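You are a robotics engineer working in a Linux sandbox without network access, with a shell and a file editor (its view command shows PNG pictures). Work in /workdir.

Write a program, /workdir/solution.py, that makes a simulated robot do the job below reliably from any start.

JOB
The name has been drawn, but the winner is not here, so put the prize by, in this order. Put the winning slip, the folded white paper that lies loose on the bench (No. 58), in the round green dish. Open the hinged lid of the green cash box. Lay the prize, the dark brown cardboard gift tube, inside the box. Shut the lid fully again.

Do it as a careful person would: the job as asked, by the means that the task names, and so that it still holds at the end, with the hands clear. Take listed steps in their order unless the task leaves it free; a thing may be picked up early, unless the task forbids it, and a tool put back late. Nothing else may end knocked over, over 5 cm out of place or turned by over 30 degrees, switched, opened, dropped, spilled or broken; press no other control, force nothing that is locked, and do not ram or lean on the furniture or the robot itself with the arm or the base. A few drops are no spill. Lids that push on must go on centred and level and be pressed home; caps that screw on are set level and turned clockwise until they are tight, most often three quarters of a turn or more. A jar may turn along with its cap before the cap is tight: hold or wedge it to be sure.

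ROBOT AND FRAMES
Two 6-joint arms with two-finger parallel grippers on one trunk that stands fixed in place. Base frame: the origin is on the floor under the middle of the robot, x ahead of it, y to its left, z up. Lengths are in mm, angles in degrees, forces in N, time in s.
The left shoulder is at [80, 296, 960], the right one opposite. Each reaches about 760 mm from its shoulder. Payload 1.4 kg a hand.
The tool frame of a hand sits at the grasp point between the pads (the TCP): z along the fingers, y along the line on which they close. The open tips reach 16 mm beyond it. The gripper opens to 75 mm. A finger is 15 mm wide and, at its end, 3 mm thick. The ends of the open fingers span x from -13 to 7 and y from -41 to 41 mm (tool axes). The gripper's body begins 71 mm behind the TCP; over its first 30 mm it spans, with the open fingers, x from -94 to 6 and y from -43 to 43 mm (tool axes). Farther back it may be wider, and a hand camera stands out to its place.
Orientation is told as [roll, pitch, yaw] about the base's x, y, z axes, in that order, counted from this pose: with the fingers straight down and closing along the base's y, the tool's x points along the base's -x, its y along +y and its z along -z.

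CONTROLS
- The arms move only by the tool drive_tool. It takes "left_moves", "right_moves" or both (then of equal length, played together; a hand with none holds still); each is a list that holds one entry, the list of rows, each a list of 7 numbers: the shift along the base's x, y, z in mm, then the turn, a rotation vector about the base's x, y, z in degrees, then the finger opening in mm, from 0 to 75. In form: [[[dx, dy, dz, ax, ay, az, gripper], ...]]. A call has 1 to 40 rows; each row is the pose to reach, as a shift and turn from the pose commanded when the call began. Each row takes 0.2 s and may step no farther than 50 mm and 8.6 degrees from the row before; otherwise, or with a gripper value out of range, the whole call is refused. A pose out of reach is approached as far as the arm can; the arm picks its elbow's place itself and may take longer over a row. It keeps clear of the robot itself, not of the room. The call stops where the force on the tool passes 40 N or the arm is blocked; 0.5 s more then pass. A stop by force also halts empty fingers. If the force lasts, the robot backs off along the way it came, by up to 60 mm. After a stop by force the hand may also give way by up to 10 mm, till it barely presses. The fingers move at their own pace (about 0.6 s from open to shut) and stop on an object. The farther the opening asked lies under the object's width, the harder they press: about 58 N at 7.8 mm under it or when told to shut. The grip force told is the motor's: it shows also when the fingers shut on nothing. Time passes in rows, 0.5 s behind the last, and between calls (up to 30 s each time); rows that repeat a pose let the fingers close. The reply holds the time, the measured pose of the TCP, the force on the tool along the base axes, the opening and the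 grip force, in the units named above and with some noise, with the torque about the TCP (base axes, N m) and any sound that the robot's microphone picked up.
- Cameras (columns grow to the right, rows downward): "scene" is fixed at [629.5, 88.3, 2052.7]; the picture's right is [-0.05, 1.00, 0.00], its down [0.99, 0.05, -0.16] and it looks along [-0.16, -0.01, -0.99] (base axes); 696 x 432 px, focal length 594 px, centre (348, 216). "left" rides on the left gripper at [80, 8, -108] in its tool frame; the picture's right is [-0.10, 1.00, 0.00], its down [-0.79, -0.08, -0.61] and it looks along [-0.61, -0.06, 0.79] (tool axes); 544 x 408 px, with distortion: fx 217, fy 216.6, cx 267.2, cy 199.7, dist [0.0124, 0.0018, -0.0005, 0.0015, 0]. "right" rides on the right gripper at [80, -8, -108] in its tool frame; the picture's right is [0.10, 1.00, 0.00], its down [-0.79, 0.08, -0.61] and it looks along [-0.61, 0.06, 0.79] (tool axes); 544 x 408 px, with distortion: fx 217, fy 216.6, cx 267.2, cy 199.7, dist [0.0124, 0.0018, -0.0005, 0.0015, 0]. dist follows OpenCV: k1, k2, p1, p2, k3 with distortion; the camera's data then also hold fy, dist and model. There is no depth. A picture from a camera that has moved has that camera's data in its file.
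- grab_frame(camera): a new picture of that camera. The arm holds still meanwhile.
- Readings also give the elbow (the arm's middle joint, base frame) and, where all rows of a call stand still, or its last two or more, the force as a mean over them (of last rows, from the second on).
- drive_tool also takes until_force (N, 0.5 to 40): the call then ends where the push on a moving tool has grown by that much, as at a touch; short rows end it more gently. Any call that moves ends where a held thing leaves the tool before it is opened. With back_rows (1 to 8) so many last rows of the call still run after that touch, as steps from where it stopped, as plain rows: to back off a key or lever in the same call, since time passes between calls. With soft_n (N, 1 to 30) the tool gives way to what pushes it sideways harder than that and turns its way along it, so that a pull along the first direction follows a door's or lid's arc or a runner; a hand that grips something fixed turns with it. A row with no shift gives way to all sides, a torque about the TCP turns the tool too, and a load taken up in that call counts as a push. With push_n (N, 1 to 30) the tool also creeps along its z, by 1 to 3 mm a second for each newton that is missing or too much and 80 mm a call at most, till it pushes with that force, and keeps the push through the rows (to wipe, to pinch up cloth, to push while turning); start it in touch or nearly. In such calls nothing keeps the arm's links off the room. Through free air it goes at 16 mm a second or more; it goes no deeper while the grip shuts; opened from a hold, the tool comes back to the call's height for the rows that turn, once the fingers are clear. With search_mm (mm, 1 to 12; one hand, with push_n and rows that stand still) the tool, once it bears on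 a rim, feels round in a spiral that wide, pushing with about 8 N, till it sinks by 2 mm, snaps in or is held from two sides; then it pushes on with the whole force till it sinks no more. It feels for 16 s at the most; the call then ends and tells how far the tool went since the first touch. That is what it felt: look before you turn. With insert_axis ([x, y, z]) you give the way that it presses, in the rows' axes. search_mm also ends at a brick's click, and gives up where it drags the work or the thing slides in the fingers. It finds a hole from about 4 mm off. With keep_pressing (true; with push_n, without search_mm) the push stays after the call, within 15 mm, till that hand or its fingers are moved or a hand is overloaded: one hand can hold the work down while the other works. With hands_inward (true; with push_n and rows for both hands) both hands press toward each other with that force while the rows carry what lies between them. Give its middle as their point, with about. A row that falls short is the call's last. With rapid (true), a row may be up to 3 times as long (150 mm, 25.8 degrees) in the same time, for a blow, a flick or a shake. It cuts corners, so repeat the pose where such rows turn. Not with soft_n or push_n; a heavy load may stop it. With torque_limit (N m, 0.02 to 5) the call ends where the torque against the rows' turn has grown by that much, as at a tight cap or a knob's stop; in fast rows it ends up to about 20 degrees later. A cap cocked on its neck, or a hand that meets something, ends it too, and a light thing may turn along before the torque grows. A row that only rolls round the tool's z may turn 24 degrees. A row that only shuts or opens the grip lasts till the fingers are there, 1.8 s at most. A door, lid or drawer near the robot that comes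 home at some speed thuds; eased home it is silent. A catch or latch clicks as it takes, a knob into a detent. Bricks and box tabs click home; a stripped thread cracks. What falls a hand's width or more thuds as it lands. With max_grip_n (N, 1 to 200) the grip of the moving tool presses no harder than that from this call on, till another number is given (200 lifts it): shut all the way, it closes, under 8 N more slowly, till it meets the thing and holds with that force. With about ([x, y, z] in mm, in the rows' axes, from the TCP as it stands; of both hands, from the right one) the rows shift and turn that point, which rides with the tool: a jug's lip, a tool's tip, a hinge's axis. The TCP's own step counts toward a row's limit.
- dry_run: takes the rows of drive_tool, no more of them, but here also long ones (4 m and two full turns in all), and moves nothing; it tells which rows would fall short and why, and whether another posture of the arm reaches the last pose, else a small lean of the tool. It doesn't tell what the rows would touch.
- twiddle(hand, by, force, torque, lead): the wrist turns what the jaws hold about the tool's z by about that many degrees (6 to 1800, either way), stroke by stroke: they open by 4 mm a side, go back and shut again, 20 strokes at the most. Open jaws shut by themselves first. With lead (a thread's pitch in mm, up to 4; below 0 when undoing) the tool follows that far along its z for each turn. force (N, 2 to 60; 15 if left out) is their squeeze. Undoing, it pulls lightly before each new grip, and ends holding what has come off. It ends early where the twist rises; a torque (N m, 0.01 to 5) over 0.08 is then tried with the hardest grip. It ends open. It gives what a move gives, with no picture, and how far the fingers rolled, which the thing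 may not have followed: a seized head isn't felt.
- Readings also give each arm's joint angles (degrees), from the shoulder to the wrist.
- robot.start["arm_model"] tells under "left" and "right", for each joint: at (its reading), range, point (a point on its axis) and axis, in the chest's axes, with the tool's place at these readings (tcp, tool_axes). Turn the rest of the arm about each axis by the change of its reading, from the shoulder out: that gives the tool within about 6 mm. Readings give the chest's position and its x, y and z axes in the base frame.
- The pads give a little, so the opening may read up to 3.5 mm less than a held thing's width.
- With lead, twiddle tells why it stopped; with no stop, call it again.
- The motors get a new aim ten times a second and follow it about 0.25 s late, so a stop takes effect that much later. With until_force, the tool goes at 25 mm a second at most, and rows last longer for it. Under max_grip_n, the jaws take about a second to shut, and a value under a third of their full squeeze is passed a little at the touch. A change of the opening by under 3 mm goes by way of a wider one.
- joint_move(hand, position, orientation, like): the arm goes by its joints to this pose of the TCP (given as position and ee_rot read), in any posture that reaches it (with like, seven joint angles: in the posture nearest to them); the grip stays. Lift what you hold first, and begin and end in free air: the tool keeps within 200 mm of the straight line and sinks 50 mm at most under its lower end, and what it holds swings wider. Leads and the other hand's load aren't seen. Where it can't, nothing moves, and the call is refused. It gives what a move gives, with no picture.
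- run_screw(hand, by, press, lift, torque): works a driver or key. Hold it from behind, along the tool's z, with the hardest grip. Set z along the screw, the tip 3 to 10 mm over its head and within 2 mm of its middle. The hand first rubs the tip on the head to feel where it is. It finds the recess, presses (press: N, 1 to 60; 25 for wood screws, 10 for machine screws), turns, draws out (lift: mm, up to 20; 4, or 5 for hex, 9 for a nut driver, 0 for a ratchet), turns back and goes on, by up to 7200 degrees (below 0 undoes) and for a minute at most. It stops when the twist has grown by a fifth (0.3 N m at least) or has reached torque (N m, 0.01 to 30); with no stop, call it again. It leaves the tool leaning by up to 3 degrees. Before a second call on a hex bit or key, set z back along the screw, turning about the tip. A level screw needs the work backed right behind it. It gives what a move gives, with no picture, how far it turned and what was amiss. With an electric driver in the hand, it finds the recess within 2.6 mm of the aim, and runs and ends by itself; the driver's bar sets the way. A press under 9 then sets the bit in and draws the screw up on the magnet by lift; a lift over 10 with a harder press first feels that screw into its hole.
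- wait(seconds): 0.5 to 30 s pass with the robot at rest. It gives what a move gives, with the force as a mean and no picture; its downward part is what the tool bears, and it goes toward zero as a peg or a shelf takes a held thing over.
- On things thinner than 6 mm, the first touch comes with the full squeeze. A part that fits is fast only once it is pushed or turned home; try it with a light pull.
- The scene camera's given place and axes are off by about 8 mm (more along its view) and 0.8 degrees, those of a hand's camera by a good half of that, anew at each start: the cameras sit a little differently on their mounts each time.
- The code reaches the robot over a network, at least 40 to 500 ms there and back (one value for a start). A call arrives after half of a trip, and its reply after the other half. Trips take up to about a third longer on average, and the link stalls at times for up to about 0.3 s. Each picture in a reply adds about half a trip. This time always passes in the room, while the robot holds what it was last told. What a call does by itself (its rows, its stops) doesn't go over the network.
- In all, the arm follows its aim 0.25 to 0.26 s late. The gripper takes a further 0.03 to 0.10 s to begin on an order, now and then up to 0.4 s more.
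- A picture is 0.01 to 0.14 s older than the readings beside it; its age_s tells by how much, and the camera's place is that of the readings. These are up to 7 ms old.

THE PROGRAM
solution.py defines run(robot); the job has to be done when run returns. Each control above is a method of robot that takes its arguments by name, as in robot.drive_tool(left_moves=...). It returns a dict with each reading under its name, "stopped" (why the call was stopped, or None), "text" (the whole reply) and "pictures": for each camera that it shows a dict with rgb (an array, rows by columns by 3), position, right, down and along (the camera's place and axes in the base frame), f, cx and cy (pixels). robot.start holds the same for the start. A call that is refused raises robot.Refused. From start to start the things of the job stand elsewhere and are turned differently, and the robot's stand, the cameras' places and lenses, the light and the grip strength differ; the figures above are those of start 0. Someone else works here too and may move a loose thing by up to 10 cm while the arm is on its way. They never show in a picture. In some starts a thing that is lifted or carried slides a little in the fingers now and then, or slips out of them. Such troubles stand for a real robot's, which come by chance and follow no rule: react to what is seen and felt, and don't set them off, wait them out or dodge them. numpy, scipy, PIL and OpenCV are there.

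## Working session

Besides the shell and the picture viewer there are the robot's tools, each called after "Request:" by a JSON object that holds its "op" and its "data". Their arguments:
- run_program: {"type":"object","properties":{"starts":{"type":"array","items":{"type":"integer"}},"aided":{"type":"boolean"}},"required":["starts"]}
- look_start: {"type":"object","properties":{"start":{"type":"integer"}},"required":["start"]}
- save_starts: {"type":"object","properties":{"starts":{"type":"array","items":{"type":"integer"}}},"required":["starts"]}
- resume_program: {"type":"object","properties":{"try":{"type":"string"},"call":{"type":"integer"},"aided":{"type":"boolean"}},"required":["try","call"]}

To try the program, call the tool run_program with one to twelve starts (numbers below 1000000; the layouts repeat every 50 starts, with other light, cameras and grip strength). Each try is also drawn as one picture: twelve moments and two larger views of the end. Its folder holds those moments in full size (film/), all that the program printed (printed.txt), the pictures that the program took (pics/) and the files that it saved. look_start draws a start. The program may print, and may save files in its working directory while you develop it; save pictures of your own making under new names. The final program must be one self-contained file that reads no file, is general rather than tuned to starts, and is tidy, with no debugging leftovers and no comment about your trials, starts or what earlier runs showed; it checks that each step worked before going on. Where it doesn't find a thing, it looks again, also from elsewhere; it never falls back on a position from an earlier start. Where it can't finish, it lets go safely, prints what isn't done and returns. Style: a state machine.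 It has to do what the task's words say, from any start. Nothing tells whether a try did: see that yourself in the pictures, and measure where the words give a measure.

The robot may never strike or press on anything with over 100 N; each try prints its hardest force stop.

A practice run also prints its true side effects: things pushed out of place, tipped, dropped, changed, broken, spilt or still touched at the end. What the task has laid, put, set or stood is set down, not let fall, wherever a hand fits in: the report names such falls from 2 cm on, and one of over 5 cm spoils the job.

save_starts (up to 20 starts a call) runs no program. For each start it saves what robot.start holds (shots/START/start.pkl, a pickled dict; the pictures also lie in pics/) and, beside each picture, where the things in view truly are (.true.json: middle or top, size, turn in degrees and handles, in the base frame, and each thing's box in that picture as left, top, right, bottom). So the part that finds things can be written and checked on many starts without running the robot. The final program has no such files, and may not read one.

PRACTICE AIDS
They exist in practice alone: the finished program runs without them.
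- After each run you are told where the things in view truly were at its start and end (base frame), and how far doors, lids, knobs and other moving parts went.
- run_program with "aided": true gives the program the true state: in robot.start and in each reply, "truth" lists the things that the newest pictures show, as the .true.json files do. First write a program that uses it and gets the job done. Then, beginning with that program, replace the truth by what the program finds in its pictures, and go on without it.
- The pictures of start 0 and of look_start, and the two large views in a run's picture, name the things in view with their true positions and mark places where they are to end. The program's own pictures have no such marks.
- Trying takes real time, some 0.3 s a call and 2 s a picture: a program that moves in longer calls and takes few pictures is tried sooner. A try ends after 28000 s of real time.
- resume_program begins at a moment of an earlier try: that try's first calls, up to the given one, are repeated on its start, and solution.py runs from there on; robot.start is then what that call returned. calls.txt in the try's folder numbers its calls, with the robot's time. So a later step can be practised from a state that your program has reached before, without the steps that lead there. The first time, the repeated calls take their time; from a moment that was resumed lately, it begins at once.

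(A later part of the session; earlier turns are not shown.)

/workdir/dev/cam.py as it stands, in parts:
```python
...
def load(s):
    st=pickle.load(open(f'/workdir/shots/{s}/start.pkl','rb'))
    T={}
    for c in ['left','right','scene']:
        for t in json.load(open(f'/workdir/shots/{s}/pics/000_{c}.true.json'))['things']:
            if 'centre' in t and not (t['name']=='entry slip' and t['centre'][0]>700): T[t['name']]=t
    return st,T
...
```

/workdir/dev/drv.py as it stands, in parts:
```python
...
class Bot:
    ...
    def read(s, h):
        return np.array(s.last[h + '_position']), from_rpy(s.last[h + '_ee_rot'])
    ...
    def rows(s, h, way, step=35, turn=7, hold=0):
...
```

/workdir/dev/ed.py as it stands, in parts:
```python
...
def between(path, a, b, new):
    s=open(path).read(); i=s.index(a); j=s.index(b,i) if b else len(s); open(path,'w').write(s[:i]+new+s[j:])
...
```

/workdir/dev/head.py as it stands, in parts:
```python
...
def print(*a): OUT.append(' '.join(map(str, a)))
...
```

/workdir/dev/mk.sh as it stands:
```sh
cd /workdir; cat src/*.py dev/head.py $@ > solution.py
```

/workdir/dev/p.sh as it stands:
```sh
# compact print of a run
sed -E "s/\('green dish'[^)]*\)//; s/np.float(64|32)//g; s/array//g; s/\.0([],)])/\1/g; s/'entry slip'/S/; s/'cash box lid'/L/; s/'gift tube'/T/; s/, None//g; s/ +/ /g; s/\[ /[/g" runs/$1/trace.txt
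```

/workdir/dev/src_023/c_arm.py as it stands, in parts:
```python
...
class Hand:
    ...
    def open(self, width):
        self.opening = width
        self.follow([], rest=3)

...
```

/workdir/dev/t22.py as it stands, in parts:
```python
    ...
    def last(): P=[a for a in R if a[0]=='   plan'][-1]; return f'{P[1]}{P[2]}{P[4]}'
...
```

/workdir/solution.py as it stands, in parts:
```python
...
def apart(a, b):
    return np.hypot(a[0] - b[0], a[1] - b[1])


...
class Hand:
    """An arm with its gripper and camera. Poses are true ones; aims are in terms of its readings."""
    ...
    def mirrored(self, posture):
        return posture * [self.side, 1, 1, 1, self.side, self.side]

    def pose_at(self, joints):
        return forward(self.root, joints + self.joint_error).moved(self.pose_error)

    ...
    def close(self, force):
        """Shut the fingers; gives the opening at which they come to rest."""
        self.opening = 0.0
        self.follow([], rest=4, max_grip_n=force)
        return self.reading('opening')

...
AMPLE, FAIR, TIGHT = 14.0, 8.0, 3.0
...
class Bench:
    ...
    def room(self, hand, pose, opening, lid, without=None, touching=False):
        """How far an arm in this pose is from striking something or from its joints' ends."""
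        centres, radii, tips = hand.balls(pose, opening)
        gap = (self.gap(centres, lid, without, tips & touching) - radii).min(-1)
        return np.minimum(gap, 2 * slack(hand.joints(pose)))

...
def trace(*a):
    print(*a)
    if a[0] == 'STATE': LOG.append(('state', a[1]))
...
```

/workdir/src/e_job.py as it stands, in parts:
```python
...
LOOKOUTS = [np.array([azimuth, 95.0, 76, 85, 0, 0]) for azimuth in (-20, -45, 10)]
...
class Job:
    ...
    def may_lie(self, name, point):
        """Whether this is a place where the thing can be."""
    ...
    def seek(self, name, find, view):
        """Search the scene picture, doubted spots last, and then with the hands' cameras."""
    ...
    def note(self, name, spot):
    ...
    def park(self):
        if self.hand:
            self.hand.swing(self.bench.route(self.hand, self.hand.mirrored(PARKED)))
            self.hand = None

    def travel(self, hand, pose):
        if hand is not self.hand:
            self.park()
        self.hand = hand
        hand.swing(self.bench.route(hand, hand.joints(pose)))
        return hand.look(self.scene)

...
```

```bash
cd /workdir && ls runs | tail -8 && sh dev/p.sh 024_start102 | cut -c1-200 | head -60
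```

```text
023_start95
023_start97
023_start98
024_start102
024_start103
024_start106
024_start110
024_start99
STATE get_ready
 1 l t 2.5 rows 5 aim [291. 378. 1025.] err [-0. 0.1 -3.9] [0.2 1. 0.2] F [-2. -1. -4.] open 75.3 0.1 slack 8 
 2 l t 4.8 rows 8 aim [335. 200. 1068.] err [-3.3 -0. 0.1] [-0. 0.4 -0.2] F [-2. 1. -3.] open 75.3 0.1 slack 9 
 3 grab left (S, [432, -30, 918]) (L, -0, [493, 221, 964]) (T, [494, 336, 930], 175)
 match [-8.3 0.9 2.1 0.9 -2.5 -1.1] agreement 0.97 8007
 surprise [-8.3 0.9 2.1 0.9 -2.5 -1.1]
 4 l t 8.9 rows 13 aim [164. 448. 1047.] err [0.5 0.6 2.1] [0.3 0.2 0.4] F [3. -0. 2.] open 75.3 0.0 slack 10 
 5 r t 10.7 rows 5 aim [303. -246. 1025.] err [-0. 0.9 -2.2] [0.2 0.8 0.2] F [4. 0. 0.] open 75.1 0.2 slack 10 
 6 r t 12.5 rows 5 aim [335. -200. 1068.] err [-1. -1.9 -1.8] [-0.2 0.2 -0.6] F [-2. -2. -3.] open 75.1 0.1 slack 10 
 7 grab right (S, [432, -30, 918]) (L, -0, [493, 221, 964]) (T, [494, 336, 930], 175)
 match [-4.8 -0.9 -9.9 -4. 3.1 1.6] agreement 0.96 7629
 surprise [-4.8 -0.9 -9.9 -4. 3.1 1.6]
 8 r t 16.6 rows 13 aim [171. -424. 1035.] err [4.1 -0.5 2.9] [-0.4 -0.4 0.7] F [2. -1. 3.] open 75.1 0.1 slack 10 
STATE survey
 9 grab scene (S, [432, -30, 918]) (L, -0, [493, 221, 964]) (T, [494, 336, 930], 175)
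 lid fits {0.0: (([477.1, 139.9, 85.7]), (13228.5))} 0.99
 tab evidence -1.4109341565877824
 rated [(0.94, [501, -112, 13])]
 rated [(1.62, [487, 339, -6]), (0.92, [707, 628, 175])]
 rated [(0.97, [428, -26, 162]), (0.48, [718, -515, -85]), (-0.12, [392, -576, -124])]
 spots {'box': ([477.7, 140.2, 265.6]), 'dish': ([501.3, -112. , 13.5]), 'tube': ([487.2, 338.8, -5.7]), 'slip': ([427.9, -25.9, 161.6])} 0.0
STATE choose
STATE plan_slip
 plan ['right', (180, 180)] [20.7 0. 0. 0. 0. -0.4 0. 0. -0. 89.4 1.4 0. ] 13.8 14.3
STATE pick
 route right [20.4 17.5] ((0.2630811093181715), (17.46172520755394)) [1.3 6.7 4.7 -12.5 -3.1 -6. ]
 10 r t 27.4 rows 30 aim [427. -28. 1009.] err [-0.2 -1. 2.7] [0.1 -0.7 -0. ] F [-1. -0. 1.] open 45.9 0.1 slack 9 
 11 grab right (S, [432, -30, 918]) (L, -0, [493, 221, 964]) (T, [494, 336, 930], 175)
 match [-4.1 -4.1 -10.7 -4.5 1.7 1.7] agreement 0.96 9833
 surprise [-2.8 -1.2 -0.1 -0.2 -0.1 0. ]
 rated [(0.95, [428, -26, 161])]
 seen [428.3 -26.1 160.9] planned [427.9 -25.9 341.6]
 12 r t 29.7 rows 4 aim [428. -28. 981.] err [-0.6 -0.4 -4. ] [-0.8 0.4 0.2] F [3. 2. 2.] open 45.9 0.1 slack 16 
 off [-0.6 -0.4 -4. -0.8 0.4 0.2]
 13 r t 31.2 rows 4 aim [428. -28. 955.] err [-0.2 0.1 -5.8] [-0.7 0.3 0.2] F [4. 4. 1.] open 45.9 0.1 slack 24 
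 off [0.4 0.5 -1.8 0.1 -0.1 -0. ]
 14 r t 32.6 rows 3 aim [428. -28. 945.] err [0.1 0.7 -4.5] [-0.6 0.2 0.1] F [6. 4. 3.] open 45.9 0.0 slack 26 
 off [0.3 0.7 1.3 0.1 -0.1 -0. ]
 15 r t 35.9 rows 4 aim [428. -28. 945.] err [-0.1 0.7 -4.5] [-0.6 0.2 0.1] F [3. 2. -1.] open 1.5 29.5 slack 26 
 16 r t 38.1 rows 7 aim [428. -28. 1009.] err [-1.1 -0. 1.4] [0.4 -0.5 0. ] F [-5. -2. -4.] open 1.5 29.4 slack 9 
STATE lay
 plan ['right', (180,)] [20.7 0. 0. -0. 88.8 3.4 0. ] 13.8 14.0
 route right [18.8 14. ] ((0.2843964107767001), (14.037826868395769)) [-5.2 11.4 10.6 -22.3 -7.4 7.9]
DROP slip 0.6880005809467187
 17 r t 43.8 rows 18 aim [596. -217. 1108.] err [-0.7 2.3 -7.4] [-0.3 1.2 0.9] F [-2. -0. -2.] open 1.5 29.3 slack 22 
 18 r t 45.6 rows 3 aim [596. -217. 1108.] err [-0.2 1.8 -2.7] [-0.1 0.5 0.4] F [1. -1. 0.] open 59.4 0.1 slack 21 
 19 r t 50.5 rows 4 aim [596. -217. 1108.] err [0.5 0.9 -3.8] [-0.1 0.4 -0.1] F [3. 2. 1.] open 0.1 0.0 slack 22 
Setback in lay: dropped
STATE recover
 20 r t 52.1 rows 3 aim [596. -217. 1108.] err [0.5 0.8 -3.7] [-0.1 0.4 -0.1] F [4. 2. 1.] open 50.3 0.1 slack 22 
 21 grab scene (S, [-781, -794, 2094]) (L, -0, [493, 221, 964]) (T, [494, 336, 930], 175)
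 lid fits {0.0: (([476.3, 139.5, 265.5]), (13247)), 105.0: (([504.9, 113.1, 310.6]), (5757))} 0.99
STATE survey
 route right [43.3 20. ] ((0.002369424658196956), (20)) [-0.9 -0.5 -0.5 -2.9 -0. -0.9]
 22 r t 58.0 rows 19 aim [171. -426. 1035.] err [-0.1 -3.4 4. ] [-0.8 -0.8 -0.1] F [2. -1. 2.] open 50.3 0.1 slack 10 
 23 grab scene (S, [455, 598, 924]) (L, -0, [493, 221, 964]) (T, [494, 336, 930], 175)
 lid fits {0.0: (([476.9, 139.7, 265.6]), (13232)), 105.0: (([503.6, 110.9, 310.7]), (5764))} 0.99
 rated [(0.94, [500, -113, -22])]
 rated [(1.63, [486, 340, 174])]
 rated [(0.55, [718, -515, -88]), (0.02, [573, -293, 12]), (-0.12, [392, -576, -126])]
```

```bash
cd /workdir && ls runs/024_start102 runs/024_start102/film && for s in 99 102 103 106 110; do echo == $s; sh dev/p.sh 024_start$s | grep -A9 "^DROP" | grep -v "lid fits" | cut -c1-220; done
```

```text
runs/024_start102:
calls.txt
film
film.png
log.pkl
pics
printed.txt
solution.py
trace.txt

runs/024_start102/film:
00_0s.png
01_11s.png
02_17s.png
03_27s.png
04_38s.png
05_51s.png
06_58s.png
07_60s.png
08_64s.png
09_66s.png
10_71s.png
11_73s.png
== 99
DROP slip 0.5363321188907267
 17 r t 38.5 rows 11 aim [509. -111. 1072.] err [-1.7 -0.2 -0.4] [-0.5 -0.2 0.5] F [-4. -1. -2.] open 1.6 32.1 slack 15 
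 18 r t 40.4 rows 3 aim [509. -111. 1072.] err [-1.9 -0. -0.3] [-0.5 -0.2 0.7] F [-0. -0. 0.] open 59.7 0.0 slack 15 
 19 r t 45.4 rows 4 aim [509. -111. 1072.] err [-1.9 -0.1 -0.3] [-0.5 -0.2 0.6] F [-0. -0. -0.] open 0.0 0.0 slack 15 
Setback in lay: dropped
STATE recover
 20 r t 47.0 rows 3 aim [509. -111. 1072.] err [-2. 0.1 -0.3] [-0.5 -0.2 0.7] F [-1. -0. 0.] open 50.3 0.1 slack 15 
 21 grab scene (L, -0, [671, 159, 964]) (T, [447, 443, 930], 9)
STATE survey
== 102
DROP slip 0.6880005809467187
 17 r t 43.8 rows 18 aim [596. -217. 1108.] err [-0.7 2.3 -7.4] [-0.3 1.2 0.9] F [-2. -0. -2.] open 1.5 29.3 slack 22 
 18 r t 45.6 rows 3 aim [596. -217. 1108.] err [-0.2 1.8 -2.7] [-0.1 0.5 0.4] F [1. -1. 0.] open 59.4 0.1 slack 21 
 19 r t 50.5 rows 4 aim [596. -217. 1108.] err [0.5 0.9 -3.8] [-0.1 0.4 -0.1] F [3. 2. 1.] open 0.1 0.0 slack 22 
Setback in lay: dropped
STATE recover
 20 r t 52.1 rows 3 aim [596. -217. 1108.] err [0.5 0.8 -3.7] [-0.1 0.4 -0.1] F [4. 2. 1.] open 50.3 0.1 slack 22 
 21 grab scene (S, [-781, -794, 2094]) (L, -0, [493, 221, 964]) (T, [494, 336, 930], 175)
STATE survey
== 103
DROP slip 0.24867001703115083
 17 r t 38.6 rows 2 aim [450. -100. 1003.] err [-1.2 -0.1 0.9] [0.1 -0.4 0.1] F [-3. 0. -0.] open 1.6 30.2 slack 44 
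 18 r t 40.5 rows 3 aim [450. -100. 1003.] err [0.1 0.9 2.4] [0.1 -0.3 0. ] F [1. 0. 1.] open 60.2 0.1 slack 44 
 19 r t 45.0 rows 4 aim [450. -100. 1003.] err [-0.8 0.3 1.8] [-0. -0. 0.] F [-2. 0. -1.] open 0.2 21.0 slack 44 
Setback in lay: dropped
STATE recover
 20 r t 47.0 rows 3 aim [450. -100. 1003.] err [-0.7 0.3 1.8] [-0. -0. 0.] F [-4. -0. -2.] open 50.4 0.1 slack 44 
 21 grab scene (L, -0, [504, 140, 964]) (T, [414, 404, 930], 37)
STATE survey
== 106
DROP slip 0.2516925624671946
 15 r t 40.1 rows 6 aim [411. 61. 1042.] err [-1.5 -2. 4.1] [0.1 -0.3 0.3] F [-1. -1. -0.] open 1.3 31.6 slack 20 
 16 r t 41.9 rows 3 aim [411. 61. 1042.] err [-1.1 -0.9 2.8] [0.2 -0.2 0.3] F [1. 2. 2.] open 59.9 0.1 slack 20 
 17 r t 46.9 rows 4 aim [411. 61. 1042.] err [-1.1 -0.9 1.3] [0.2 0. 0. ] F [1. 1. 1.] open 0.2 0.1 slack 20 
Setback in lay: dropped
STATE recover
 18 r t 48.7 rows 3 aim [411. 61. 1042.] err [-1.3 -1. 1.2] [0.2 0.2 0.1] F [-3. -1. -1.] open 49.7 0.0 slack 20 
 19 grab scene (L, -0, [552, 246, 964]) (T, [399, 373, 930], -4)
STATE survey
== 110
DROP slip 0.39956944438419906
 17 r t 40.1 rows 12 aim [505. -45. 1045.] err [-0.9 3.4 -8.2] [-0.3 0.5 0.7] F [4. 2. 2.] open 1.4 29.5 slack 20 
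 18 r t 41.8 rows 3 aim [505. -45. 1045.] err [-1. 2.7 -4.2] [-0.2 0.4 0.6] F [4. 2. 3.] open 60.4 0.1 slack 19 
 19 r t 46.7 rows 4 aim [505. -45. 1045.] err [-1.4 2.7 -4.2] [-0.1 0.6 0.3] F [1. 0. 0.] open 0.0 41.4 slack 19 
Setback in lay: dropped
STATE recover
 20 r t 48.4 rows 3 aim [505. -45. 1045.] err [-1. 2. -4.5] [-0.3 0.4 0.2] F [2. 0. -0.] open 50.5 0.0 slack 19 
 21 grab scene (S, [-1799, -1515, 7]) (L, -0, [646, 279, 964]) (T, [497, 393, 930], -147)
STATE survey
```

View /workdir/runs/024_start102/film.png

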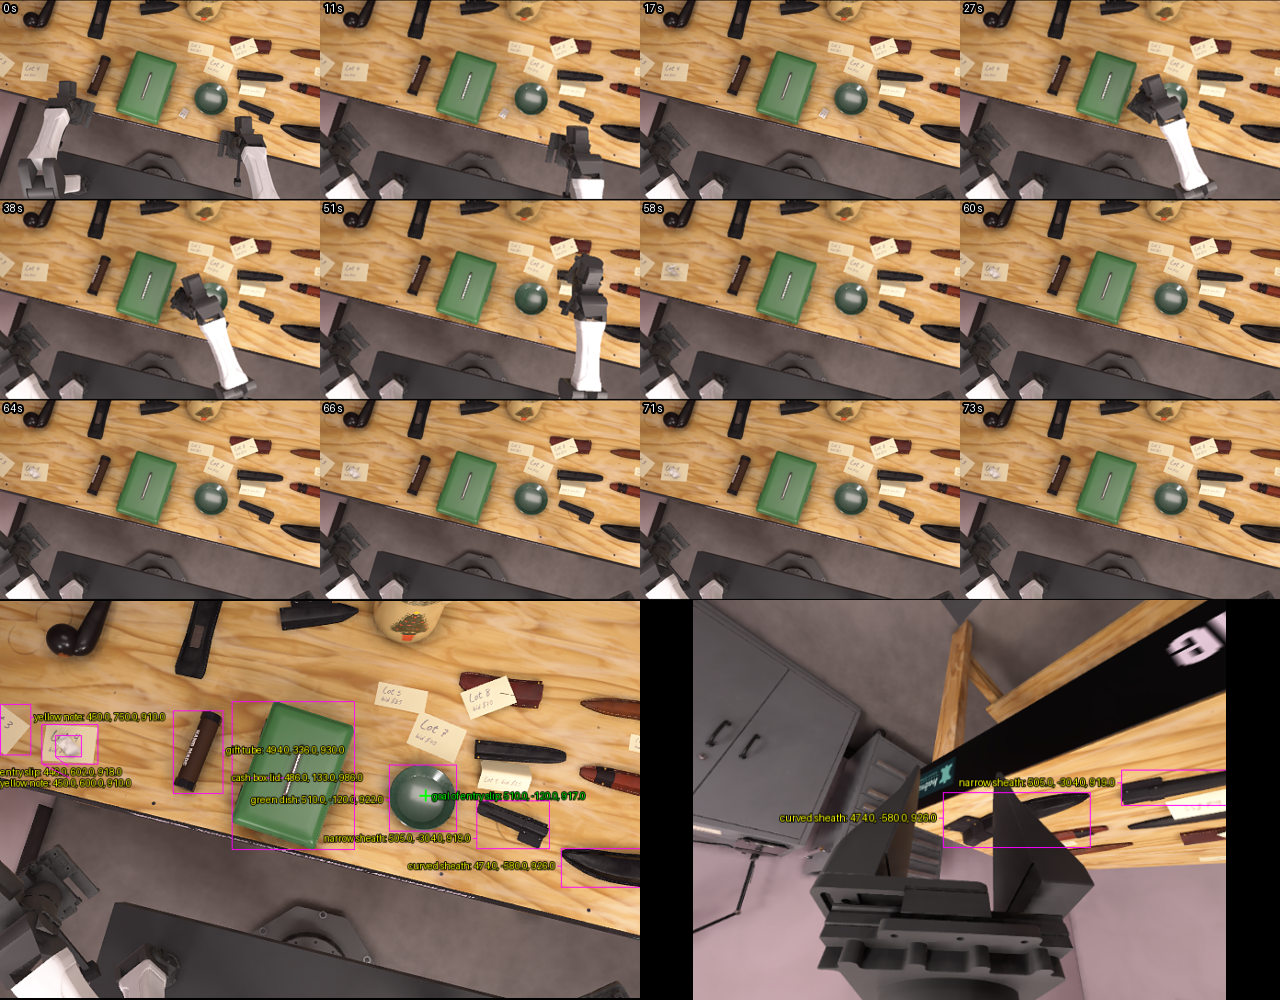

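```bash
cd /workdir && cat runs/024_start102/printed.txt | cut -c1-400 | head -30; sed -n 15,24p runs/024_start102/calls.txt | cut -c1-200; python3 - <<'E'
import pickle
for s in (99,102,103,106,110):
    L=pickle.load(open(f'runs/024_start{s}/log.pkl','rb'))
    n=0
    for e in L:
        if e[0] in('go','left','right','scene'):
            n+=1
            if 15<=n<=23:
                tr=[(t['name'],t.get('centre')) for t in e[1].get('truth') or [] if 'slip' in t['name']]
                extra=[l for l in e[1]['text'].split('\n') if not l.startswith(('t:', 'left_', 'right_', 'chest', 'left joints', 'right joints'))]
                print(s,n,e[0],e[1]['t'],tr,extra[:2] if e[0]=='go' else '')
E
```

```text
Setback in lay: dropped
Setback in plan_slip: no hand can carry the slip to the dish
Setback in plan_slip: no hand can carry the slip to the dish
Setback in plan_slip: no hand can carry the slip to the dish
Setback in plan_slip: no hand can carry the slip to the dish
Setback in plan_slip: no hand can carry the slip to the dish
Setback in plan_slip: no hand can carry the slip to the dish
Setback in plan_slip: no hand can carry the slip to the dish
Setback in plan_slip: no hand can carry the slip to the dish
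Not done: the slip is not in the dish.
Not done: the tube is not in the box.
Not done: the lid has not been shut over the tube.
15 35.9 s drive_tool
16 38.1 s drive_tool
17 43.8 s drive_tool
18 45.6 s drive_tool
19 50.5 s drive_tool
20 52.1 s drive_tool
21 52.4 s grab_frame
22 58.0 s drive_tool
23 58.3 s grab_frame
24 60.3 s grab_frame
99 15 go 32.4 [('entry slip', [430.0, -33.0, 919.0])] []
99 16 go 34.3 [('entry slip', [428.0, -33.0, 992.0])] []
99 17 go 38.5 [('entry slip', [491.0, -98.0, 1055.0]), ('entry slip', [895.0, -43.0, 926.0])] []
99 18 go 40.4 [('entry slip', [347.0, 534.0, 437.0]), ('entry slip', [895.0, -43.0, 926.0])] []
99 19 go 45.4 [('entry slip', [1349.0, 982.0, 943.0]), ('entry slip', [895.0, -43.0, 926.0])] []
99 20 go 47.0 [('entry slip', [1353.0, 994.0, 936.0]), ('entry slip', [895.0, -43.0, 926.0])] []Traceback (most recent call last):
  File "<stdin>", line 11, in <module>
KeyError: 't'
```

```bash
cd /workdir && python3 - <<'E'
import pickle
for s in (99,102,103,106,110):
    L=pickle.load(open(f'runs/024_start{s}/log.pkl','rb'))
    n=0
    for e in L:
        if e[0] in('go','left','right','scene'):
            n+=1
            if 13<=n<=24:
                tr=[t.get('centre') for t in e[1].get('truth') or [] if t['name']=='entry slip']
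                extra=[l for l in e[1]['text'].split('\n') if not l.startswith(('t:', 'left_', 'right_', 'chest', 'left joints', 'right joints'))]
                print(s,n,e[0],e[1].get('t'),e[1].get('right_opening'),tr,extra[:2] if e[0]=='go' else '')
E
```

```text
99 13 go 28.2 46.0 [[432.0, -30.0, 918.0]] []
99 14 go 29.4 46.0 [[432.0, -30.0, 918.0]] []
99 15 go 32.4 1.6 [[430.0, -33.0, 919.0]] []
99 16 go 34.3 1.6 [[428.0, -33.0, 992.0]] []
99 17 go 38.5 1.6 [[491.0, -98.0, 1055.0], [895.0, -43.0, 926.0]] []
99 18 go 40.4 59.7 [[347.0, 534.0, 437.0], [895.0, -43.0, 926.0]] []
99 19 go 45.4 0.0 [[1349.0, 982.0, 943.0], [895.0, -43.0, 926.0]] []
99 20 go 47.0 50.3 [[1353.0, 994.0, 936.0], [895.0, -43.0, 926.0]] []
99 21 scene None None [[1348.0, 993.0, 943.0], [895.0, -43.0, 926.0]] 
99 22 go 52.9 50.3 [[1483.0, 993.0, 962.0]] []
99 23 scene None None [[1476.0, 992.0, 962.0]] 
99 24 go 58.9 50.3 [[1365.0, 945.0, 951.0]] []
102 13 go 31.2 45.9 [[432.0, -30.0, 918.0]] []
102 14 go 32.6 45.9 [[432.0, -30.0, 918.0]] []
102 15 go 35.9 1.5 [[435.0, -30.0, 918.0]] []
102 16 go 38.1 1.5 [[428.0, -30.0, 990.0]] []
102 17 go 43.8 1.5 [[614.0, -212.0, 1083.0]] []
102 18 go 45.6 59.4 [[319.0, -812.0, 1258.0]] []
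102 19 go 50.5 0.1 [[-1039.0, -1696.0, 904.0]] []
102 20 go 52.1 50.3 [[-654.0, -1100.0, 1315.0]] []
102 21 scene None None [[-781.0, -794.0, 2094.0]] 
102 22 go 58.0 50.3 [[450.0, 590.0, 945.0]] []
102 23 scene None None [[455.0, 598.0, 924.0]] 
102 24 scene None None [[446.0, 602.0, 918.0]] 
103 13 go 29.9 46.1 [[432.0, -80.0, 918.0]] []
103 14 go 31.3 46.1 [[432.0, -80.0, 918.0]] []
103 15 go 34.4 1.6 [[432.0, -79.0, 918.0]] []
103 16 go 36.8 1.6 [[429.0, -80.0, 982.0]] []
103 17 go 38.6 1.6 [[442.0, -102.0, 986.0]] []
103 18 go 40.5 60.2 [[580.0, 521.0, 1022.0]] []
103 19 go 45.0 0.2 [[1520.0, 742.0, 1344.0]] []
103 20 go 47.0 50.4 [[2756.0, 950.0, 1232.0]] []
103 21 scene None None [[2893.0, 764.0, 1045.0]] 
103 22 go 52.7 50.4 [[1430.0, -334.0, 1431.0]] []
103 23 scene None None [[1268.0, -393.0, 1399.0]] 
103 24 scene None None [[1077.0, -1049.0, 1595.0]] 
106 13 go 34.6 1.3 [[382.0, -30.0, 918.0], [809.0, -1.0, 926.0]] []
106 14 go 36.8 1.3 [[380.0, -31.0, 993.0], [809.0, -1.0, 926.0]] []
106 15 go 40.1 1.3 [[410.0, 71.0, 1029.0], [809.0, -1.0, 926.0]] []
106 16 go 41.9 59.9 [[287.0, 535.0, 1532.0], [809.0, -1.0, 926.0]] []
106 17 go 46.9 0.2 [[1948.0, 450.0, 20.0], [809.0, -1.0, 926.0]] []
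106 18 go 48.7 49.7 [[1944.0, 456.0, 8.0], [809.0, -1.0, 926.0]] []
106 19 scene None None [[1944.0, 456.0, 8.0], [809.0, -1.0, 926.0]] 
106 20 go 56.1 49.7 [[1944.0, 456.0, 8.0]] []
106 21 scene None None [[1944.0, 456.0, 8.0]] 
106 22 go 64.0 49.7 [[1944.0, 456.0, 8.0]] []
106 23 left None None [[1944.0, 456.0, 8.0]] 
106 24 go 71.6 49.7 [[1944.0, 456.0, 8.0]] []
110 13 go 29.2 46.1 [[432.0, -30.0, 918.0]] []
110 14 go 30.5 46.1 [[432.0, -30.0, 918.0]] []
110 15 go 33.6 1.4 [[433.0, -30.0, 918.0]] []
110 16 go 35.6 1.4 [[422.0, -28.0, 1006.0]] []
110 17 go 40.1 1.4 [[486.0, -21.0, 1022.0], [899.0, 3.0, 934.0]] []
110 18 go 41.8 60.4 [[199.0, -398.0, 973.0], [899.0, 3.0, 934.0]] []
110 19 go 46.7 0.0 [[-1799.0, -1515.0, 7.0], [899.0, 3.0, 934.0]] []
110 20 go 48.4 50.5 [[-1799.0, -1515.0, 7.0], [899.0, 3.0, 934.0]] []
110 21 scene None None [[-1799.0, -1515.0, 7.0], [899.0, 3.0, 934.0]] 
110 22 go 54.8 50.5 [[-1799.0, -1515.0, 7.0]] []
110 23 scene None None [[-1799.0, -1515.0, 7.0]] 
110 24 go 61.5 50.5 [[-1799.0, -1515.0, 7.0]] []
```

```bash
cd /workdir && python3 - <<'E'
import sys; sys.path.insert(0,'/workdir/dev')
from ed import *
between(E,"    def seek(self, name, find, view):","    def note(self, name, spot):",'''    def seek(self, name, find, view):
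        """Search the scene picture, then with the hands' cameras, and doubted spots last."""
        def likely(point):
            return self.may_lie(name, point) and all(apart(point, spot) > 25 for spot in self.doubted)

        spot = find(view, likely)
        for posture, hand in product(LOOKOUTS, self.hands):
            pose = hand.pose_at(hand.mirrored(posture))
            if spot is None and self.bench.room(hand, pose, hand.opening, self.bench.lid) > AMPLE:
                spot = find(self.travel(hand, pose), likely)
                self.park()
        return find(view, partial(self.may_lie, name)) if spot is None else spot

''')
E
cat dev/ed.py; sed -n '/def seek/,/def note/p' src/e_job.py
cat > dev/x5.py <<'E'

# experiment: release the slip high, lose the tube once on its way
MOST_SETBACKS, MOST_STEPS = 6, 70
_ts = target_site
def target_site(target, spot):
    s = _ts(target, spot)
    return s._replace(floor=s.floor + 12) if target == 'dish' else s
_swing = Hand.swing; DROPPED = set()
def swing(self, path):
    j = getattr(Spy, 'job', None)
    if j and len(self.load) and j.thing.name == 'tube' and not DROPPED:
        DROPPED.add(j.thing.name)
        share = np.random.default_rng(int(j.spots['box'][0] * 10) + len(DROPPED)).uniform(0.01, 0.5)
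        trace('DROP', j.thing.name, share)
        n = int(share * len(path))
        _swing(self, path[:n]); self.open(48); self.close(20)
        path = path[n:]
    _swing(self, path)
Hand.swing = swing
E
sh dev/mk.sh dev/x5.py && python3 -c "import ast;ast.parse(open('solution.py').read())"
```

```text
def sub(path, a, b):
    s=open(path).read(); assert a in s, a; open(path,'w').write(s.replace(a,b))
def between(path, a, b, new):
    s=open(path).read(); i=s.index(a); j=s.index(b,i) if b else len(s); open(path,'w').write(s[:i]+new+s[j:])
A,B,C,D,E=['/workdir/src/'+n+'.py' for n in ('a_geom','b_see','c_arm','d_plan','e_job')]
    def seek(self, name, find, view):
        """Search the scene picture, then with the hands' cameras, and doubted spots last."""
        def likely(point):
            return self.may_lie(name, point) and all(apart(point, spot) > 25 for spot in self.doubted)

        spot = find(view, likely)
        for posture, hand in product(LOOKOUTS, self.hands):
            pose = hand.pose_at(hand.mirrored(posture))
            if spot is None and self.bench.room(hand, pose, hand.opening, self.bench.lid) > AMPLE:
                spot = find(self.travel(hand, pose), likely)
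                self.park()
        return find(view, partial(self.may_lie, name)) if spot is None else spot

    def note(self, name, spot):
```

Request:
{"op": "run_program", "data": {"starts": [99,102,103,106,110,112], "aided": true}}

```text
start 99: the program ran to its end; ended at 231 s after 90 calls; force stops 0; side effects: none; picture: runs/025_start99/film.png
truly, at the start (base frame, mm): entry slip middle [432.0, -30.0, 918.0], its own corners [[408.0, -35.0, 910.0], [420.0, -40.0, 939.0], [429.0, -15.0, 939.0], [417.0, -11.0, 910.0]], 61% lying open; green dish middle [477.0, -125.0, 922.0], turned -96.0 degrees; cash box lid middle [586.0, 181.0, 986.0], turned to -0.0 degrees (shut 0.0, open 105.0); gift tube middle [447.0, 443.0, 930.0], turned 9.0 degrees; narrow sheath middle [505.0, -304.0, 919.0], turned -99.0 degrees; cash box middle [588.0, 180.0, 936.0], turned -104.0 degrees; yellow note middle [596.0, -274.0, 919.0], its own corners [[561.0, -228.0, 910.0], [570.0, -327.0, 910.0], [631.0, -322.0, 910.0], [622.0, -222.0, 910.0]], 94% lying open; short sheath middle [653.0, -299.0, 918.0], turned 99.0 degrees; yellow note middle [646.0, -126.0, 910.0], its own corners [[618.0, -68.0, 910.0], [600.0, -171.0, 910.0], [674.0, -184.0, 910.0], [693.0, -81.0, 911.0]], 100% lying open; curved sheath middle [474.0, -580.0, 926.0], turned -79.0 degrees
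truly, at the end (base frame, mm): entry slip middle [481.0, -100.0, 922.0], its own corners [[470.0, -78.0, 914.0], [468.0, -92.0, 944.0], [494.0, -95.0, 943.0], [496.0, -81.0, 914.0]], 60% lying open; green dish middle [477.0, -125.0, 922.0], turned -96.0 degrees; cash box lid middle [587.0, 180.0, 986.0], turned to -0.0 degrees (shut 0.0, open 105.0); gift tube middle [595.0, 172.0, 934.0], turned 44.0 degrees; curved sheath middle [474.0, -580.0, 926.0], turned -79.0 degrees; narrow sheath middle [505.0, -304.0, 919.0], turned -99.0 degrees
truly, parts that move: cash box lid turns from 0 (shut) to 105 (open) degrees: -0 at the start, -0 to 105 on the way, -0 at the end
Setback in lay: the tube is not in the hand
Done: the slip is in the dish and the tube is shut in the box.

start 102: the program ran to its end; ended at 241 s after 90 calls; force stops 0; side effects: none; picture: runs/025_start102/film.png
truly, at the start (base frame, mm): entry slip middle [432.0, -30.0, 918.0], its own corners [[408.0, -35.0, 910.0], [420.0, -40.0, 939.0], [429.0, -15.0, 939.0], [417.0, -11.0, 910.0]], 61% lying open; green dish middle [510.0, -120.0, 922.0], turned -90.0 degrees; cash box lid middle [486.0, 133.0, 986.0], turned to -0.0 degrees (shut 0.0, open 105.0); gift tube middle [494.0, 336.0, 930.0], turned 175.0 degrees; narrow sheath middle [505.0, -304.0, 919.0], turned -99.0 degrees; yellow note middle [450.0, 600.0, 910.0], its own corners [[404.0, 645.0, 910.0], [422.0, 542.0, 910.0], [497.0, 555.0, 910.0], [478.0, 658.0, 910.0]], 100% lying open; yellow note middle [596.0, -274.0, 919.0], its own corners [[561.0, -228.0, 910.0], [570.0, -327.0, 910.0], [631.0, -322.0, 910.0], [622.0, -222.0, 910.0]], 94% lying open; cash box middle [486.0, 135.0, 936.0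], turned -5.0 degrees; short sheath middle [653.0, -299.0, 918.0], turned 99.0 degrees; yellow note middle [646.0, -126.0, 910.0], its own corners [[618.0, -68.0, 910.0], [600.0, -171.0, 910.0], [674.0, -184.0, 910.0], [693.0, -81.0, 911.0]], 100% lying open; curved sheath middle [474.0, -580.0, 926.0], turned -79.0 degrees; yellow note middle [450.0, 750.0, 910.0], its own corners [[434.0, 811.0, 910.0], [396.0, 718.0, 910.0], [467.0, 689.0, 910.0], [504.0, 782.0, 910.0]], 100% lying open; russet sheath middle [645.0, -534.0, 919.0], turned -90.0 degrees
truly, at the end (base frame, mm): entry slip middle [506.0, -107.0, 923.0], its own corners [[531.0, -85.0, 916.0], [499.0, -106.0, 948.0], [501.0, -130.0, 938.0], [537.0, -110.0, 916.0]], 82% lying open; green dish middle [510.0, -120.0, 922.0], turned -90.0 degrees; cash box lid middle [482.0, 137.0, 986.0], turned to -0.0 degrees (shut 0.0, open 105.0); yellow note middle [450.0, 600.0, 910.0], its own corners [[404.0, 645.0, 910.0], [422.0, 542.0, 910.0], [497.0, 555.0, 910.0], [478.0, 658.0, 910.0]], 100% lying open; curved sheath middle [474.0, -580.0, 926.0], turned -79.0 degrees; narrow sheath middle [505.0, -304.0, 919.0], turned -99.0 degrees; yellow note middle [450.0, 750.0, 910.0], its own corners [[434.0, 811.0, 910.0], [396.0, 718.0, 910.0], [467.0, 689.0, 910.0], [504.0, 782.0, 910.0]], 100% lying open
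truly, parts that move: cash box lid turns from 0 (shut) to 105 (open) degrees: -0 at the start, -0 to 105 on the way, -0 at the end
Setback in lay: the tube is not in the hand
Done: the slip is in the dish and the tube is shut in the box.

start 103: the program ran to its end; ended at 479 s after 122 calls; force stops 0; side effects: none; picture: runs/025_start103/film.png
truly, at the start (base frame, mm): entry slip middle [432.0, -80.0, 918.0], its own corners [[408.0, -85.0, 910.0], [420.0, -90.0, 939.0], [429.0, -65.0, 939.0], [417.0, -61.0, 910.0]], 61% lying open; green dish middle [489.0, -192.0, 922.0], turned -11.0 degrees; cash box lid middle [519.0, 53.0, 986.0], turned to -0.0 degrees (shut 0.0, open 105.0); gift tube middle [414.0, 404.0, 930.0], turned 37.0 degrees; narrow sheath middle [505.0, -354.0, 919.0], turned -99.0 degrees; cash box middle [519.0, 55.0, 936.0], turned 10.0 degrees; yellow note middle [596.0, -324.0, 919.0], its own corners [[561.0, -278.0, 910.0], [570.0, -377.0, 910.0], [631.0, -372.0, 910.0], [622.0, -272.0, 910.0]], 94% lying open; yellow note middle [450.0, 550.0, 910.0], its own corners [[404.0, 595.0, 910.0], [422.0, 492.0, 910.0], [497.0, 505.0, 910.0], [478.0, 608.0, 910.0]], 100% lying open; yellow note middle [646.0, -176.0, 910.0], its own corners [[618.0, -118.0, 910.0], [600.0, -221.0, 910.0], [674.0, -234.0, 910.0], [693.0, -131.0, 911.0]], 100% lying open; short sheath middle [653.0, -349.0, 918.0], turned 99.0 degrees; curved sheath middle [474.0, -630.0, 926.0], turned -79.0 degrees; yellow note middle [710.0, -87.0, 910.0], its own corners [[683.0, -35.0, 910.0], [687.0, -140.0, 910.0], [738.0, -139.0, 911.0], [734.0, -34.0, 910.0]], 100% lying open
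truly, at the end (base frame, mm): entry slip middle [385.0, -58.0, 915.0], its own corners [[365.0, -87.0, 918.0], [422.0, -49.0, 910.0], [408.0, -27.0, 912.0], [349.0, -67.0, 916.0]], 100% lying open; green dish middle [489.0, -192.0, 922.0], turned -11.0 degrees; cash box lid middle [519.0, 53.0, 986.0], turned to -0.0 degrees (shut 0.0, open 105.0); gift tube middle [414.0, 404.0, 930.0], turned 37.0 degrees; yellow note middle [450.0, 550.0, 910.0], its own corners [[404.0, 595.0, 910.0], [422.0, 492.0, 910.0], [497.0, 505.0, 910.0], [478.0, 608.0, 910.0]], 100% lying open; narrow sheath middle [505.0, -354.0, 919.0], turned -99.0 degrees; curved sheath middle [474.0, -630.0, 926.0], turned -79.0 degrees; yellow note middle [596.0, -324.0, 919.0], its own corners [[561.0, -278.0, 910.0], [570.0, -377.0, 910.0], [631.0, -372.0, 910.0], [622.0, -272.0, 910.0]], 94% lying open
truly, parts that move: cash box lid turns from 0 (shut) to 105 (open) degrees: -0 at the start, -0 to -0 on the way, -0 at the end
Setback in plan_slip: no hand can carry the slip to the dish
Setback in plan_slip: no hand can carry the slip to the dish
Setback in plan_slip: no hand can carry the slip to the dish
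Setback in plan_slip: no hand can carry the slip to the dish
Setback in plan_slip: no hand can carry the slip to the dish
Setback in plan_slip: no hand can carry the slip to the dish
Setback in plan_slip: no hand can carry the slip to the dish
Not done: the slip is not in the dish.
Not done: the tube is not in the box.
Not done: the lid has not been shut over the tube.

start 106: the program ran to its end; ended at 252 s after 88 calls; force stops 0; side effects: none; picture: runs/025_start106/film.png
truly, at the start (base frame, mm): entry slip middle [382.0, -30.0, 918.0], its own corners [[358.0, -35.0, 910.0], [370.0, -40.0, 939.0], [379.0, -15.0, 939.0], [367.0, -11.0, 910.0]], 61% lying open; green dish middle [475.0, -97.0, 922.0], turned -177.0 degrees; cash box lid middle [585.0, 164.0, 986.0], turned to -0.0 degrees (shut 0.0, open 105.0); gift tube middle [399.0, 373.0, 930.0], turned -4.0 degrees; curved sheath middle [424.0, -580.0, 926.0], turned -79.0 degrees; narrow sheath middle [455.0, -304.0, 919.0], turned -99.0 degrees; cash box middle [584.0, 166.0, 936.0], turned 22.0 degrees; yellow note middle [400.0, 600.0, 910.0], its own corners [[354.0, 645.0, 910.0], [372.0, 542.0, 910.0], [447.0, 555.0, 910.0], [428.0, 658.0, 910.0]], 100% lying open; yellow note middle [546.0, -274.0, 919.0], its own corners [[511.0, -228.0, 910.0], [520.0, -327.0, 910.0], [581.0, -322.0, 910.0], [572.0, -222.0, 910.0]], 94% lying open; russet sheath middle [595.0, -534.0, 919.0], turned -90.0 degrees; short sheath middle [603.0, -299.0, 918.0], turned 99.0 degrees
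truly, at the end (base frame, mm): entry slip middle [473.0, -86.0, 923.0], its own corners [[450.0, -74.0, 914.0], [462.0, -93.0, 948.0], [484.0, -78.0, 948.0], [472.0, -60.0, 914.0]], 64% lying open; green dish middle [475.0, -97.0, 922.0], turned -177.0 degrees; cash box lid middle [585.0, 164.0, 986.0], turned to -0.0 degrees (shut 0.0, open 105.0); yellow note middle [400.0, 600.0, 910.0], its own corners [[354.0, 645.0, 910.0], [372.0, 542.0, 910.0], [447.0, 555.0, 910.0], [428.0, 658.0, 910.0]], 100% lying open; curved sheath middle [424.0, -580.0, 926.0], turned -79.0 degrees; narrow sheath middle [455.0, -304.0, 919.0], turned -99.0 degrees; yellow note middle [546.0, -274.0, 919.0], its own corners [[511.0, -228.0, 910.0], [520.0, -327.0, 910.0], [581.0, -322.0, 910.0], [572.0, -222.0, 910.0]], 94% lying open; russet sheath middle [595.0, -534.0, 919.0], turned -90.0 degrees
truly, parts that move: cash box lid turns from 0 (shut) to 105 (open) degrees: -0 at the start, -0 to 105 on the way, -0 at the end
Setback in lay: the tube is not in the hand
Done: the slip is in the dish and the tube is shut in the box.

start 110: the program ran to its end; ended at 354 s after 122 calls; force stops 0; side effects: none; picture: runs/025_start110/film.png
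truly, at the start (base frame, mm): entry slip middle [432.0, -30.0, 918.0], its own corners [[408.0, -35.0, 910.0], [420.0, -40.0, 939.0], [429.0, -15.0, 939.0], [417.0, -11.0, 910.0]], 61% lying open; green dish middle [500.0, -145.0, 922.0], turned 175.0 degrees; cash box lid middle [637.0, 192.0, 986.0], turned to -0.0 degrees (shut 0.0, open 105.0); gift tube middle [497.0, 393.0, 930.0], turned -147.0 degrees; narrow sheath middle [505.0, -304.0, 919.0], turned -99.0 degrees; yellow note middle [596.0, -274.0, 919.0], its own corners [[561.0, -228.0, 910.0], [570.0, -327.0, 910.0], [631.0, -322.0, 910.0], [622.0, -222.0, 910.0]], 94% lying open; cash box middle [637.0, 194.0, 936.0], turned -6.0 degrees; short sheath middle [653.0, -299.0, 918.0], turned 99.0 degrees; yellow note middle [646.0, -126.0, 910.0], its own corners [[618.0, -68.0, 910.0], [600.0, -171.0, 910.0], [674.0, -184.0, 910.0], [693.0, -81.0, 911.0]], 100% lying open; yellow note middle [450.0, 600.0, 910.0], its own corners [[404.0, 645.0, 910.0], [422.0, 542.0, 910.0], [497.0, 555.0, 910.0], [478.0, 658.0, 910.0]], 100% lying open; curved sheath middle [474.0, -580.0, 926.0], turned -79.0 degrees
truly, at the end (base frame, mm): entry slip middle [496.0, -138.0, 922.0], its own corners [[475.0, -126.0, 914.0], [481.0, -139.0, 944.0], [505.0, -127.0, 944.0], [498.0, -114.0, 914.0]], 61% lying open; green dish middle [500.0, -145.0, 922.0], turned 175.0 degrees; cash box lid middle [635.0, 194.0, 986.0], turned to -0.0 degrees (shut 0.0, open 105.0); yellow note middle [450.0, 600.0, 910.0], its own corners [[404.0, 645.0, 910.0], [422.0, 542.0, 910.0], [497.0, 555.0, 910.0], [478.0, 658.0, 910.0]], 100% lying open; curved sheath middle [474.0, -580.0, 926.0], turned -79.0 degrees; narrow sheath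 middle [505.0, -304.0, 919.0], turned -99.0 degrees; yellow note middle [450.0, 750.0, 910.0], its own corners [[434.0, 811.0, 910.0], [396.0, 718.0, 910.0], [467.0, 689.0, 910.0], [504.0, 782.0, 910.0]], 100% lying open
truly, parts that move: cash box lid turns from 0 (shut) to 105 (open) degrees: -0 at the start, -0 to 105 on the way, -0 at the end
Setback in pick: the tube is not where it was
Setback in lay: the tube is not in the hand
Done: the slip is in the dish and the tube is shut in the box.

start 112: the program ran to its end; ended at 248 s after 90 calls; force stops 0; side effects: none; picture: runs/025_start112/film.png
truly, at the start (base frame, mm): entry slip middle [432.0, -80.0, 918.0], its own corners [[408.0, -85.0, 910.0], [420.0, -90.0, 939.0], [429.0, -65.0, 939.0], [417.0, -61.0, 910.0]], 61% lying open; green dish middle [467.0, -175.0, 922.0], turned -172.0 degrees; cash box lid middle [574.0, 125.0, 986.0], turned to -0.0 degrees (shut 0.0, open 105.0); gift tube middle [497.0, 387.0, 930.0], turned 153.0 degrees; narrow sheath middle [505.0, -354.0, 919.0], turned -99.0 degrees; yellow note middle [450.0, 550.0, 910.0], its own corners [[404.0, 595.0, 910.0], [422.0, 492.0, 910.0], [497.0, 505.0, 910.0], [478.0, 608.0, 910.0]], 100% lying open; yellow note middle [596.0, -324.0, 919.0], its own corners [[561.0, -278.0, 910.0], [570.0, -377.0, 910.0], [631.0, -372.0, 910.0], [622.0, -272.0, 910.0]], 94% lying open; cash box middle [574.0, 127.0, 936.0], turned 9.0 degrees; yellow note middle [646.0, -176.0, 910.0], its own corners [[618.0, -118.0, 910.0], [600.0, -221.0, 910.0], [674.0, -234.0, 910.0], [693.0, -131.0, 911.0]], 100% lying open; short sheath middle [653.0, -349.0, 918.0], turned 99.0 degrees; curved sheath middle [474.0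, -630.0, 926.0], turned -79.0 degrees; yellow note middle [710.0, -87.0, 910.0], its own corners [[683.0, -35.0, 910.0], [687.0, -140.0, 910.0], [738.0, -139.0, 911.0], [734.0, -34.0, 910.0]], 100% lying open
truly, at the end (base frame, mm): entry slip middle [466.0, -164.0, 924.0], its own corners [[450.0, -142.0, 914.0], [454.0, -170.0, 950.0], [480.0, -165.0, 949.0], [476.0, -138.0, 914.0]], 62% lying open; green dish middle [467.0, -175.0, 922.0], turned -172.0 degrees; cash box lid middle [574.0, 125.0, 986.0], turned to -0.0 degrees (shut 0.0, open 105.0); yellow note middle [450.0, 550.0, 910.0], its own corners [[404.0, 595.0, 910.0], [422.0, 492.0, 910.0], [497.0, 505.0, 910.0], [478.0, 608.0, 910.0]], 100% lying open; narrow sheath middle [505.0, -354.0, 919.0], turned -99.0 degrees; curved sheath middle [474.0, -630.0, 926.0], turned -79.0 degrees
truly, parts that move: cash box lid turns from 0 (shut) to 105 (open) degrees: -0 at the start, -0 to 105 on the way, -0 at the end
Setback in lay: the tube is not in the hand
Done: the slip is in the dish and the tube is shut in the box.
```

```bash
cd /workdir && cat > dev/t37.py <<'E'
import pickle,sys,glob,numpy as np
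np.set_printoptions(precision=1,suppress=True,linewidth=200)
for d in sorted(sum([glob.glob(f'runs/{a}_*') for a in sys.argv[1:]],[])):
    L=pickle.load(open(d+'/log.pkl','rb'))
    st=None; rows=[]; first=None
    for e in L:
        if e[0]=='state':
            if st=='lay' and e[1]!='lay': break
            st=e[1]
        elif e[0] in('go','right') and st in('pick','lay'):
            T=[t for t in e[1].get('truth') or [] if t['name']=='entry slip']
            if T and e[0]=='go': rows.append((st,e[1]['right_opening'],e[1]['right_position'],T[0]))
    if not rows: continue
    k=[k for k in rows[0][3] if 'corner' in k][0]
    i=[i for i in range(1,len(rows)) if rows[i][0]=='lay' and rows[i-1][1]<5 and rows[i][1]>5][0]
    j=[i for i in range(len(rows)) if rows[i][1]<5][0]
    print(d[5:],'closed z',np.array(rows[j][3][k])[:,2],'c',rows[j][3]['centre'][2],'| before',np.array(rows[i-1][3][k])[:,2],'c',rows[i-1][3]['centre'][2],'dz tcp',round(rows[i-1][2][2]-rows[j][2][2],1),'| moved',np.subtract(rows[-1][3]['centre'],rows[i-1][3]['centre']), np.array(rows[-1][3][k])[:,2])
E
python3 dev/t37.py 021 025; python3 - <<'E'
import pickle
L=pickle.load(open('/workdir/runs/025_start103/log.pkl','rb'))
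print([t for t in L[0][1]['truth'] if t['name']=='entry slip'][0])
E
```

```text
021_start54 closed z [910. 910. 910. 910.] c 918.0 | before [914. 923. 922. 914.] c 926.0 dz tcp 8.2 | moved [-2.  2. -3.] [914. 914. 914. 914.]
021_start55 closed z [910. 910. 910. 910.] c 918.0 | before [922. 922. 916. 916.] c 928.0 dz tcp 10.3 | moved [ 0.  2. -4.] [914. 914. 914. 914.]
021_start58 closed z [910. 910. 910. 910.] c 918.0 | before [918. 915. 915. 914.] c 925.0 dz tcp 6.9 | moved [-2.  0.  0.] [916. 916. 950. 950.]
021_start61 closed z [910. 910. 910. 910.] c 917.0 | before [914. 914. 914. 914.] c 923.0 dz tcp 6.9 | moved [ 0. -1.  0.] [914. 914. 914. 914.]
021_start62 closed z [910. 910. 910. 910.] c 918.0 | before [914. 914. 914. 914.] c 923.0 dz tcp 8.2 | moved [-2.  1. -1.] [914. 914. 914. 914.]
021_start63 closed z [910. 910. 910. 910.] c 918.0 | before [914. 914. 914. 914.] c 923.0 dz tcp 4.9 | moved [0. 0. 0.] [914. 914. 914. 914.]
021_start65 closed z [910. 910. 910. 910.] c 918.0 | before [914. 914. 914. 914.] c 923.0 dz tcp 8.1 | moved [1. 0. 1.] [914. 914. 914. 914.]
021_start69 closed z [910. 910. 910. 910.] c 917.0 | before [914. 914. 914. 914.] c 922.0 dz tcp 5.1 | moved [0. 0. 1.] [914. 914. 914. 914.]
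021_start70 closed z [910. 910. 910. 910.] c 917.0 | before [914. 914. 914. 914.] c 923.0 dz tcp 8.7 | moved [0. 0. 0.] [914. 914. 914. 914.]
021_start71 closed z [910. 910. 910. 910.] c 918.0 | before [921. 922. 915. 914.] c 927.0 dz tcp 8.6 | moved [ 1.  2. -3.] [914. 914. 914. 914.]
025_start102 closed z [910. 910. 910. 910.] c 918.0 | before [961. 967. 958. 961.] c 949.0 dz tcp 20.5 | moved [  4.  -8. -26.] [916. 916. 925. 925.]
025_start103 closed z [910. 910. 910. 910.] c 918.0 | before [940. 942. 923. 921.] c 938.0 dz tcp 15.7 | moved [-111.  127.  -23.] [910. 912. 916. 918.]
025_start106 closed z [910. 910. 910. 910.] c 919.0 | before [924. 934. 932. 923.] c 936.0 dz tcp 15.6 | moved [ -3.   2. -13.] [914. 914. 914. 915.]
025_start110 closed z [910. 910. 910. 910.] c 918.0 | before [921. 940. 940. 920.] c 936.0 dz tcp 16.6 | moved [ -1.  -1. -14.] [914. 914. 914. 914.]
025_start112 closed z [910. 910. 910. 910.] c 918.0 | before [926. 930. 931. 927.] c 937.0 dz tcp 19.9 | moved [ -1.   2. -13.] [914. 914. 914. 914.]
025_start99 closed z [910. 910. 910. 910.] c 919.0 | before [956. 957. 966. 966.] c 946.0 dz tcp 21.9 | moved [  1.  13. -24.] [914. 914. 914. 914.]
{'name': 'entry slip', 'centre': [432.0, -80.0, 918.0], 'corners': [[453.0, -73.0, 910.0], [417.0, -61.0, 910.0], [408.0, -85.0, 910.0], [444.0, -98.0, 910.0]], 'top_z': 939.0, 'own_corners': [[408.0, -85.0, 910.0], [420.0, -90.0, 939.0], [429.0, -65.0, 939.0], [417.0, -61.0, 910.0]], 'lies_open': 0.61}
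```

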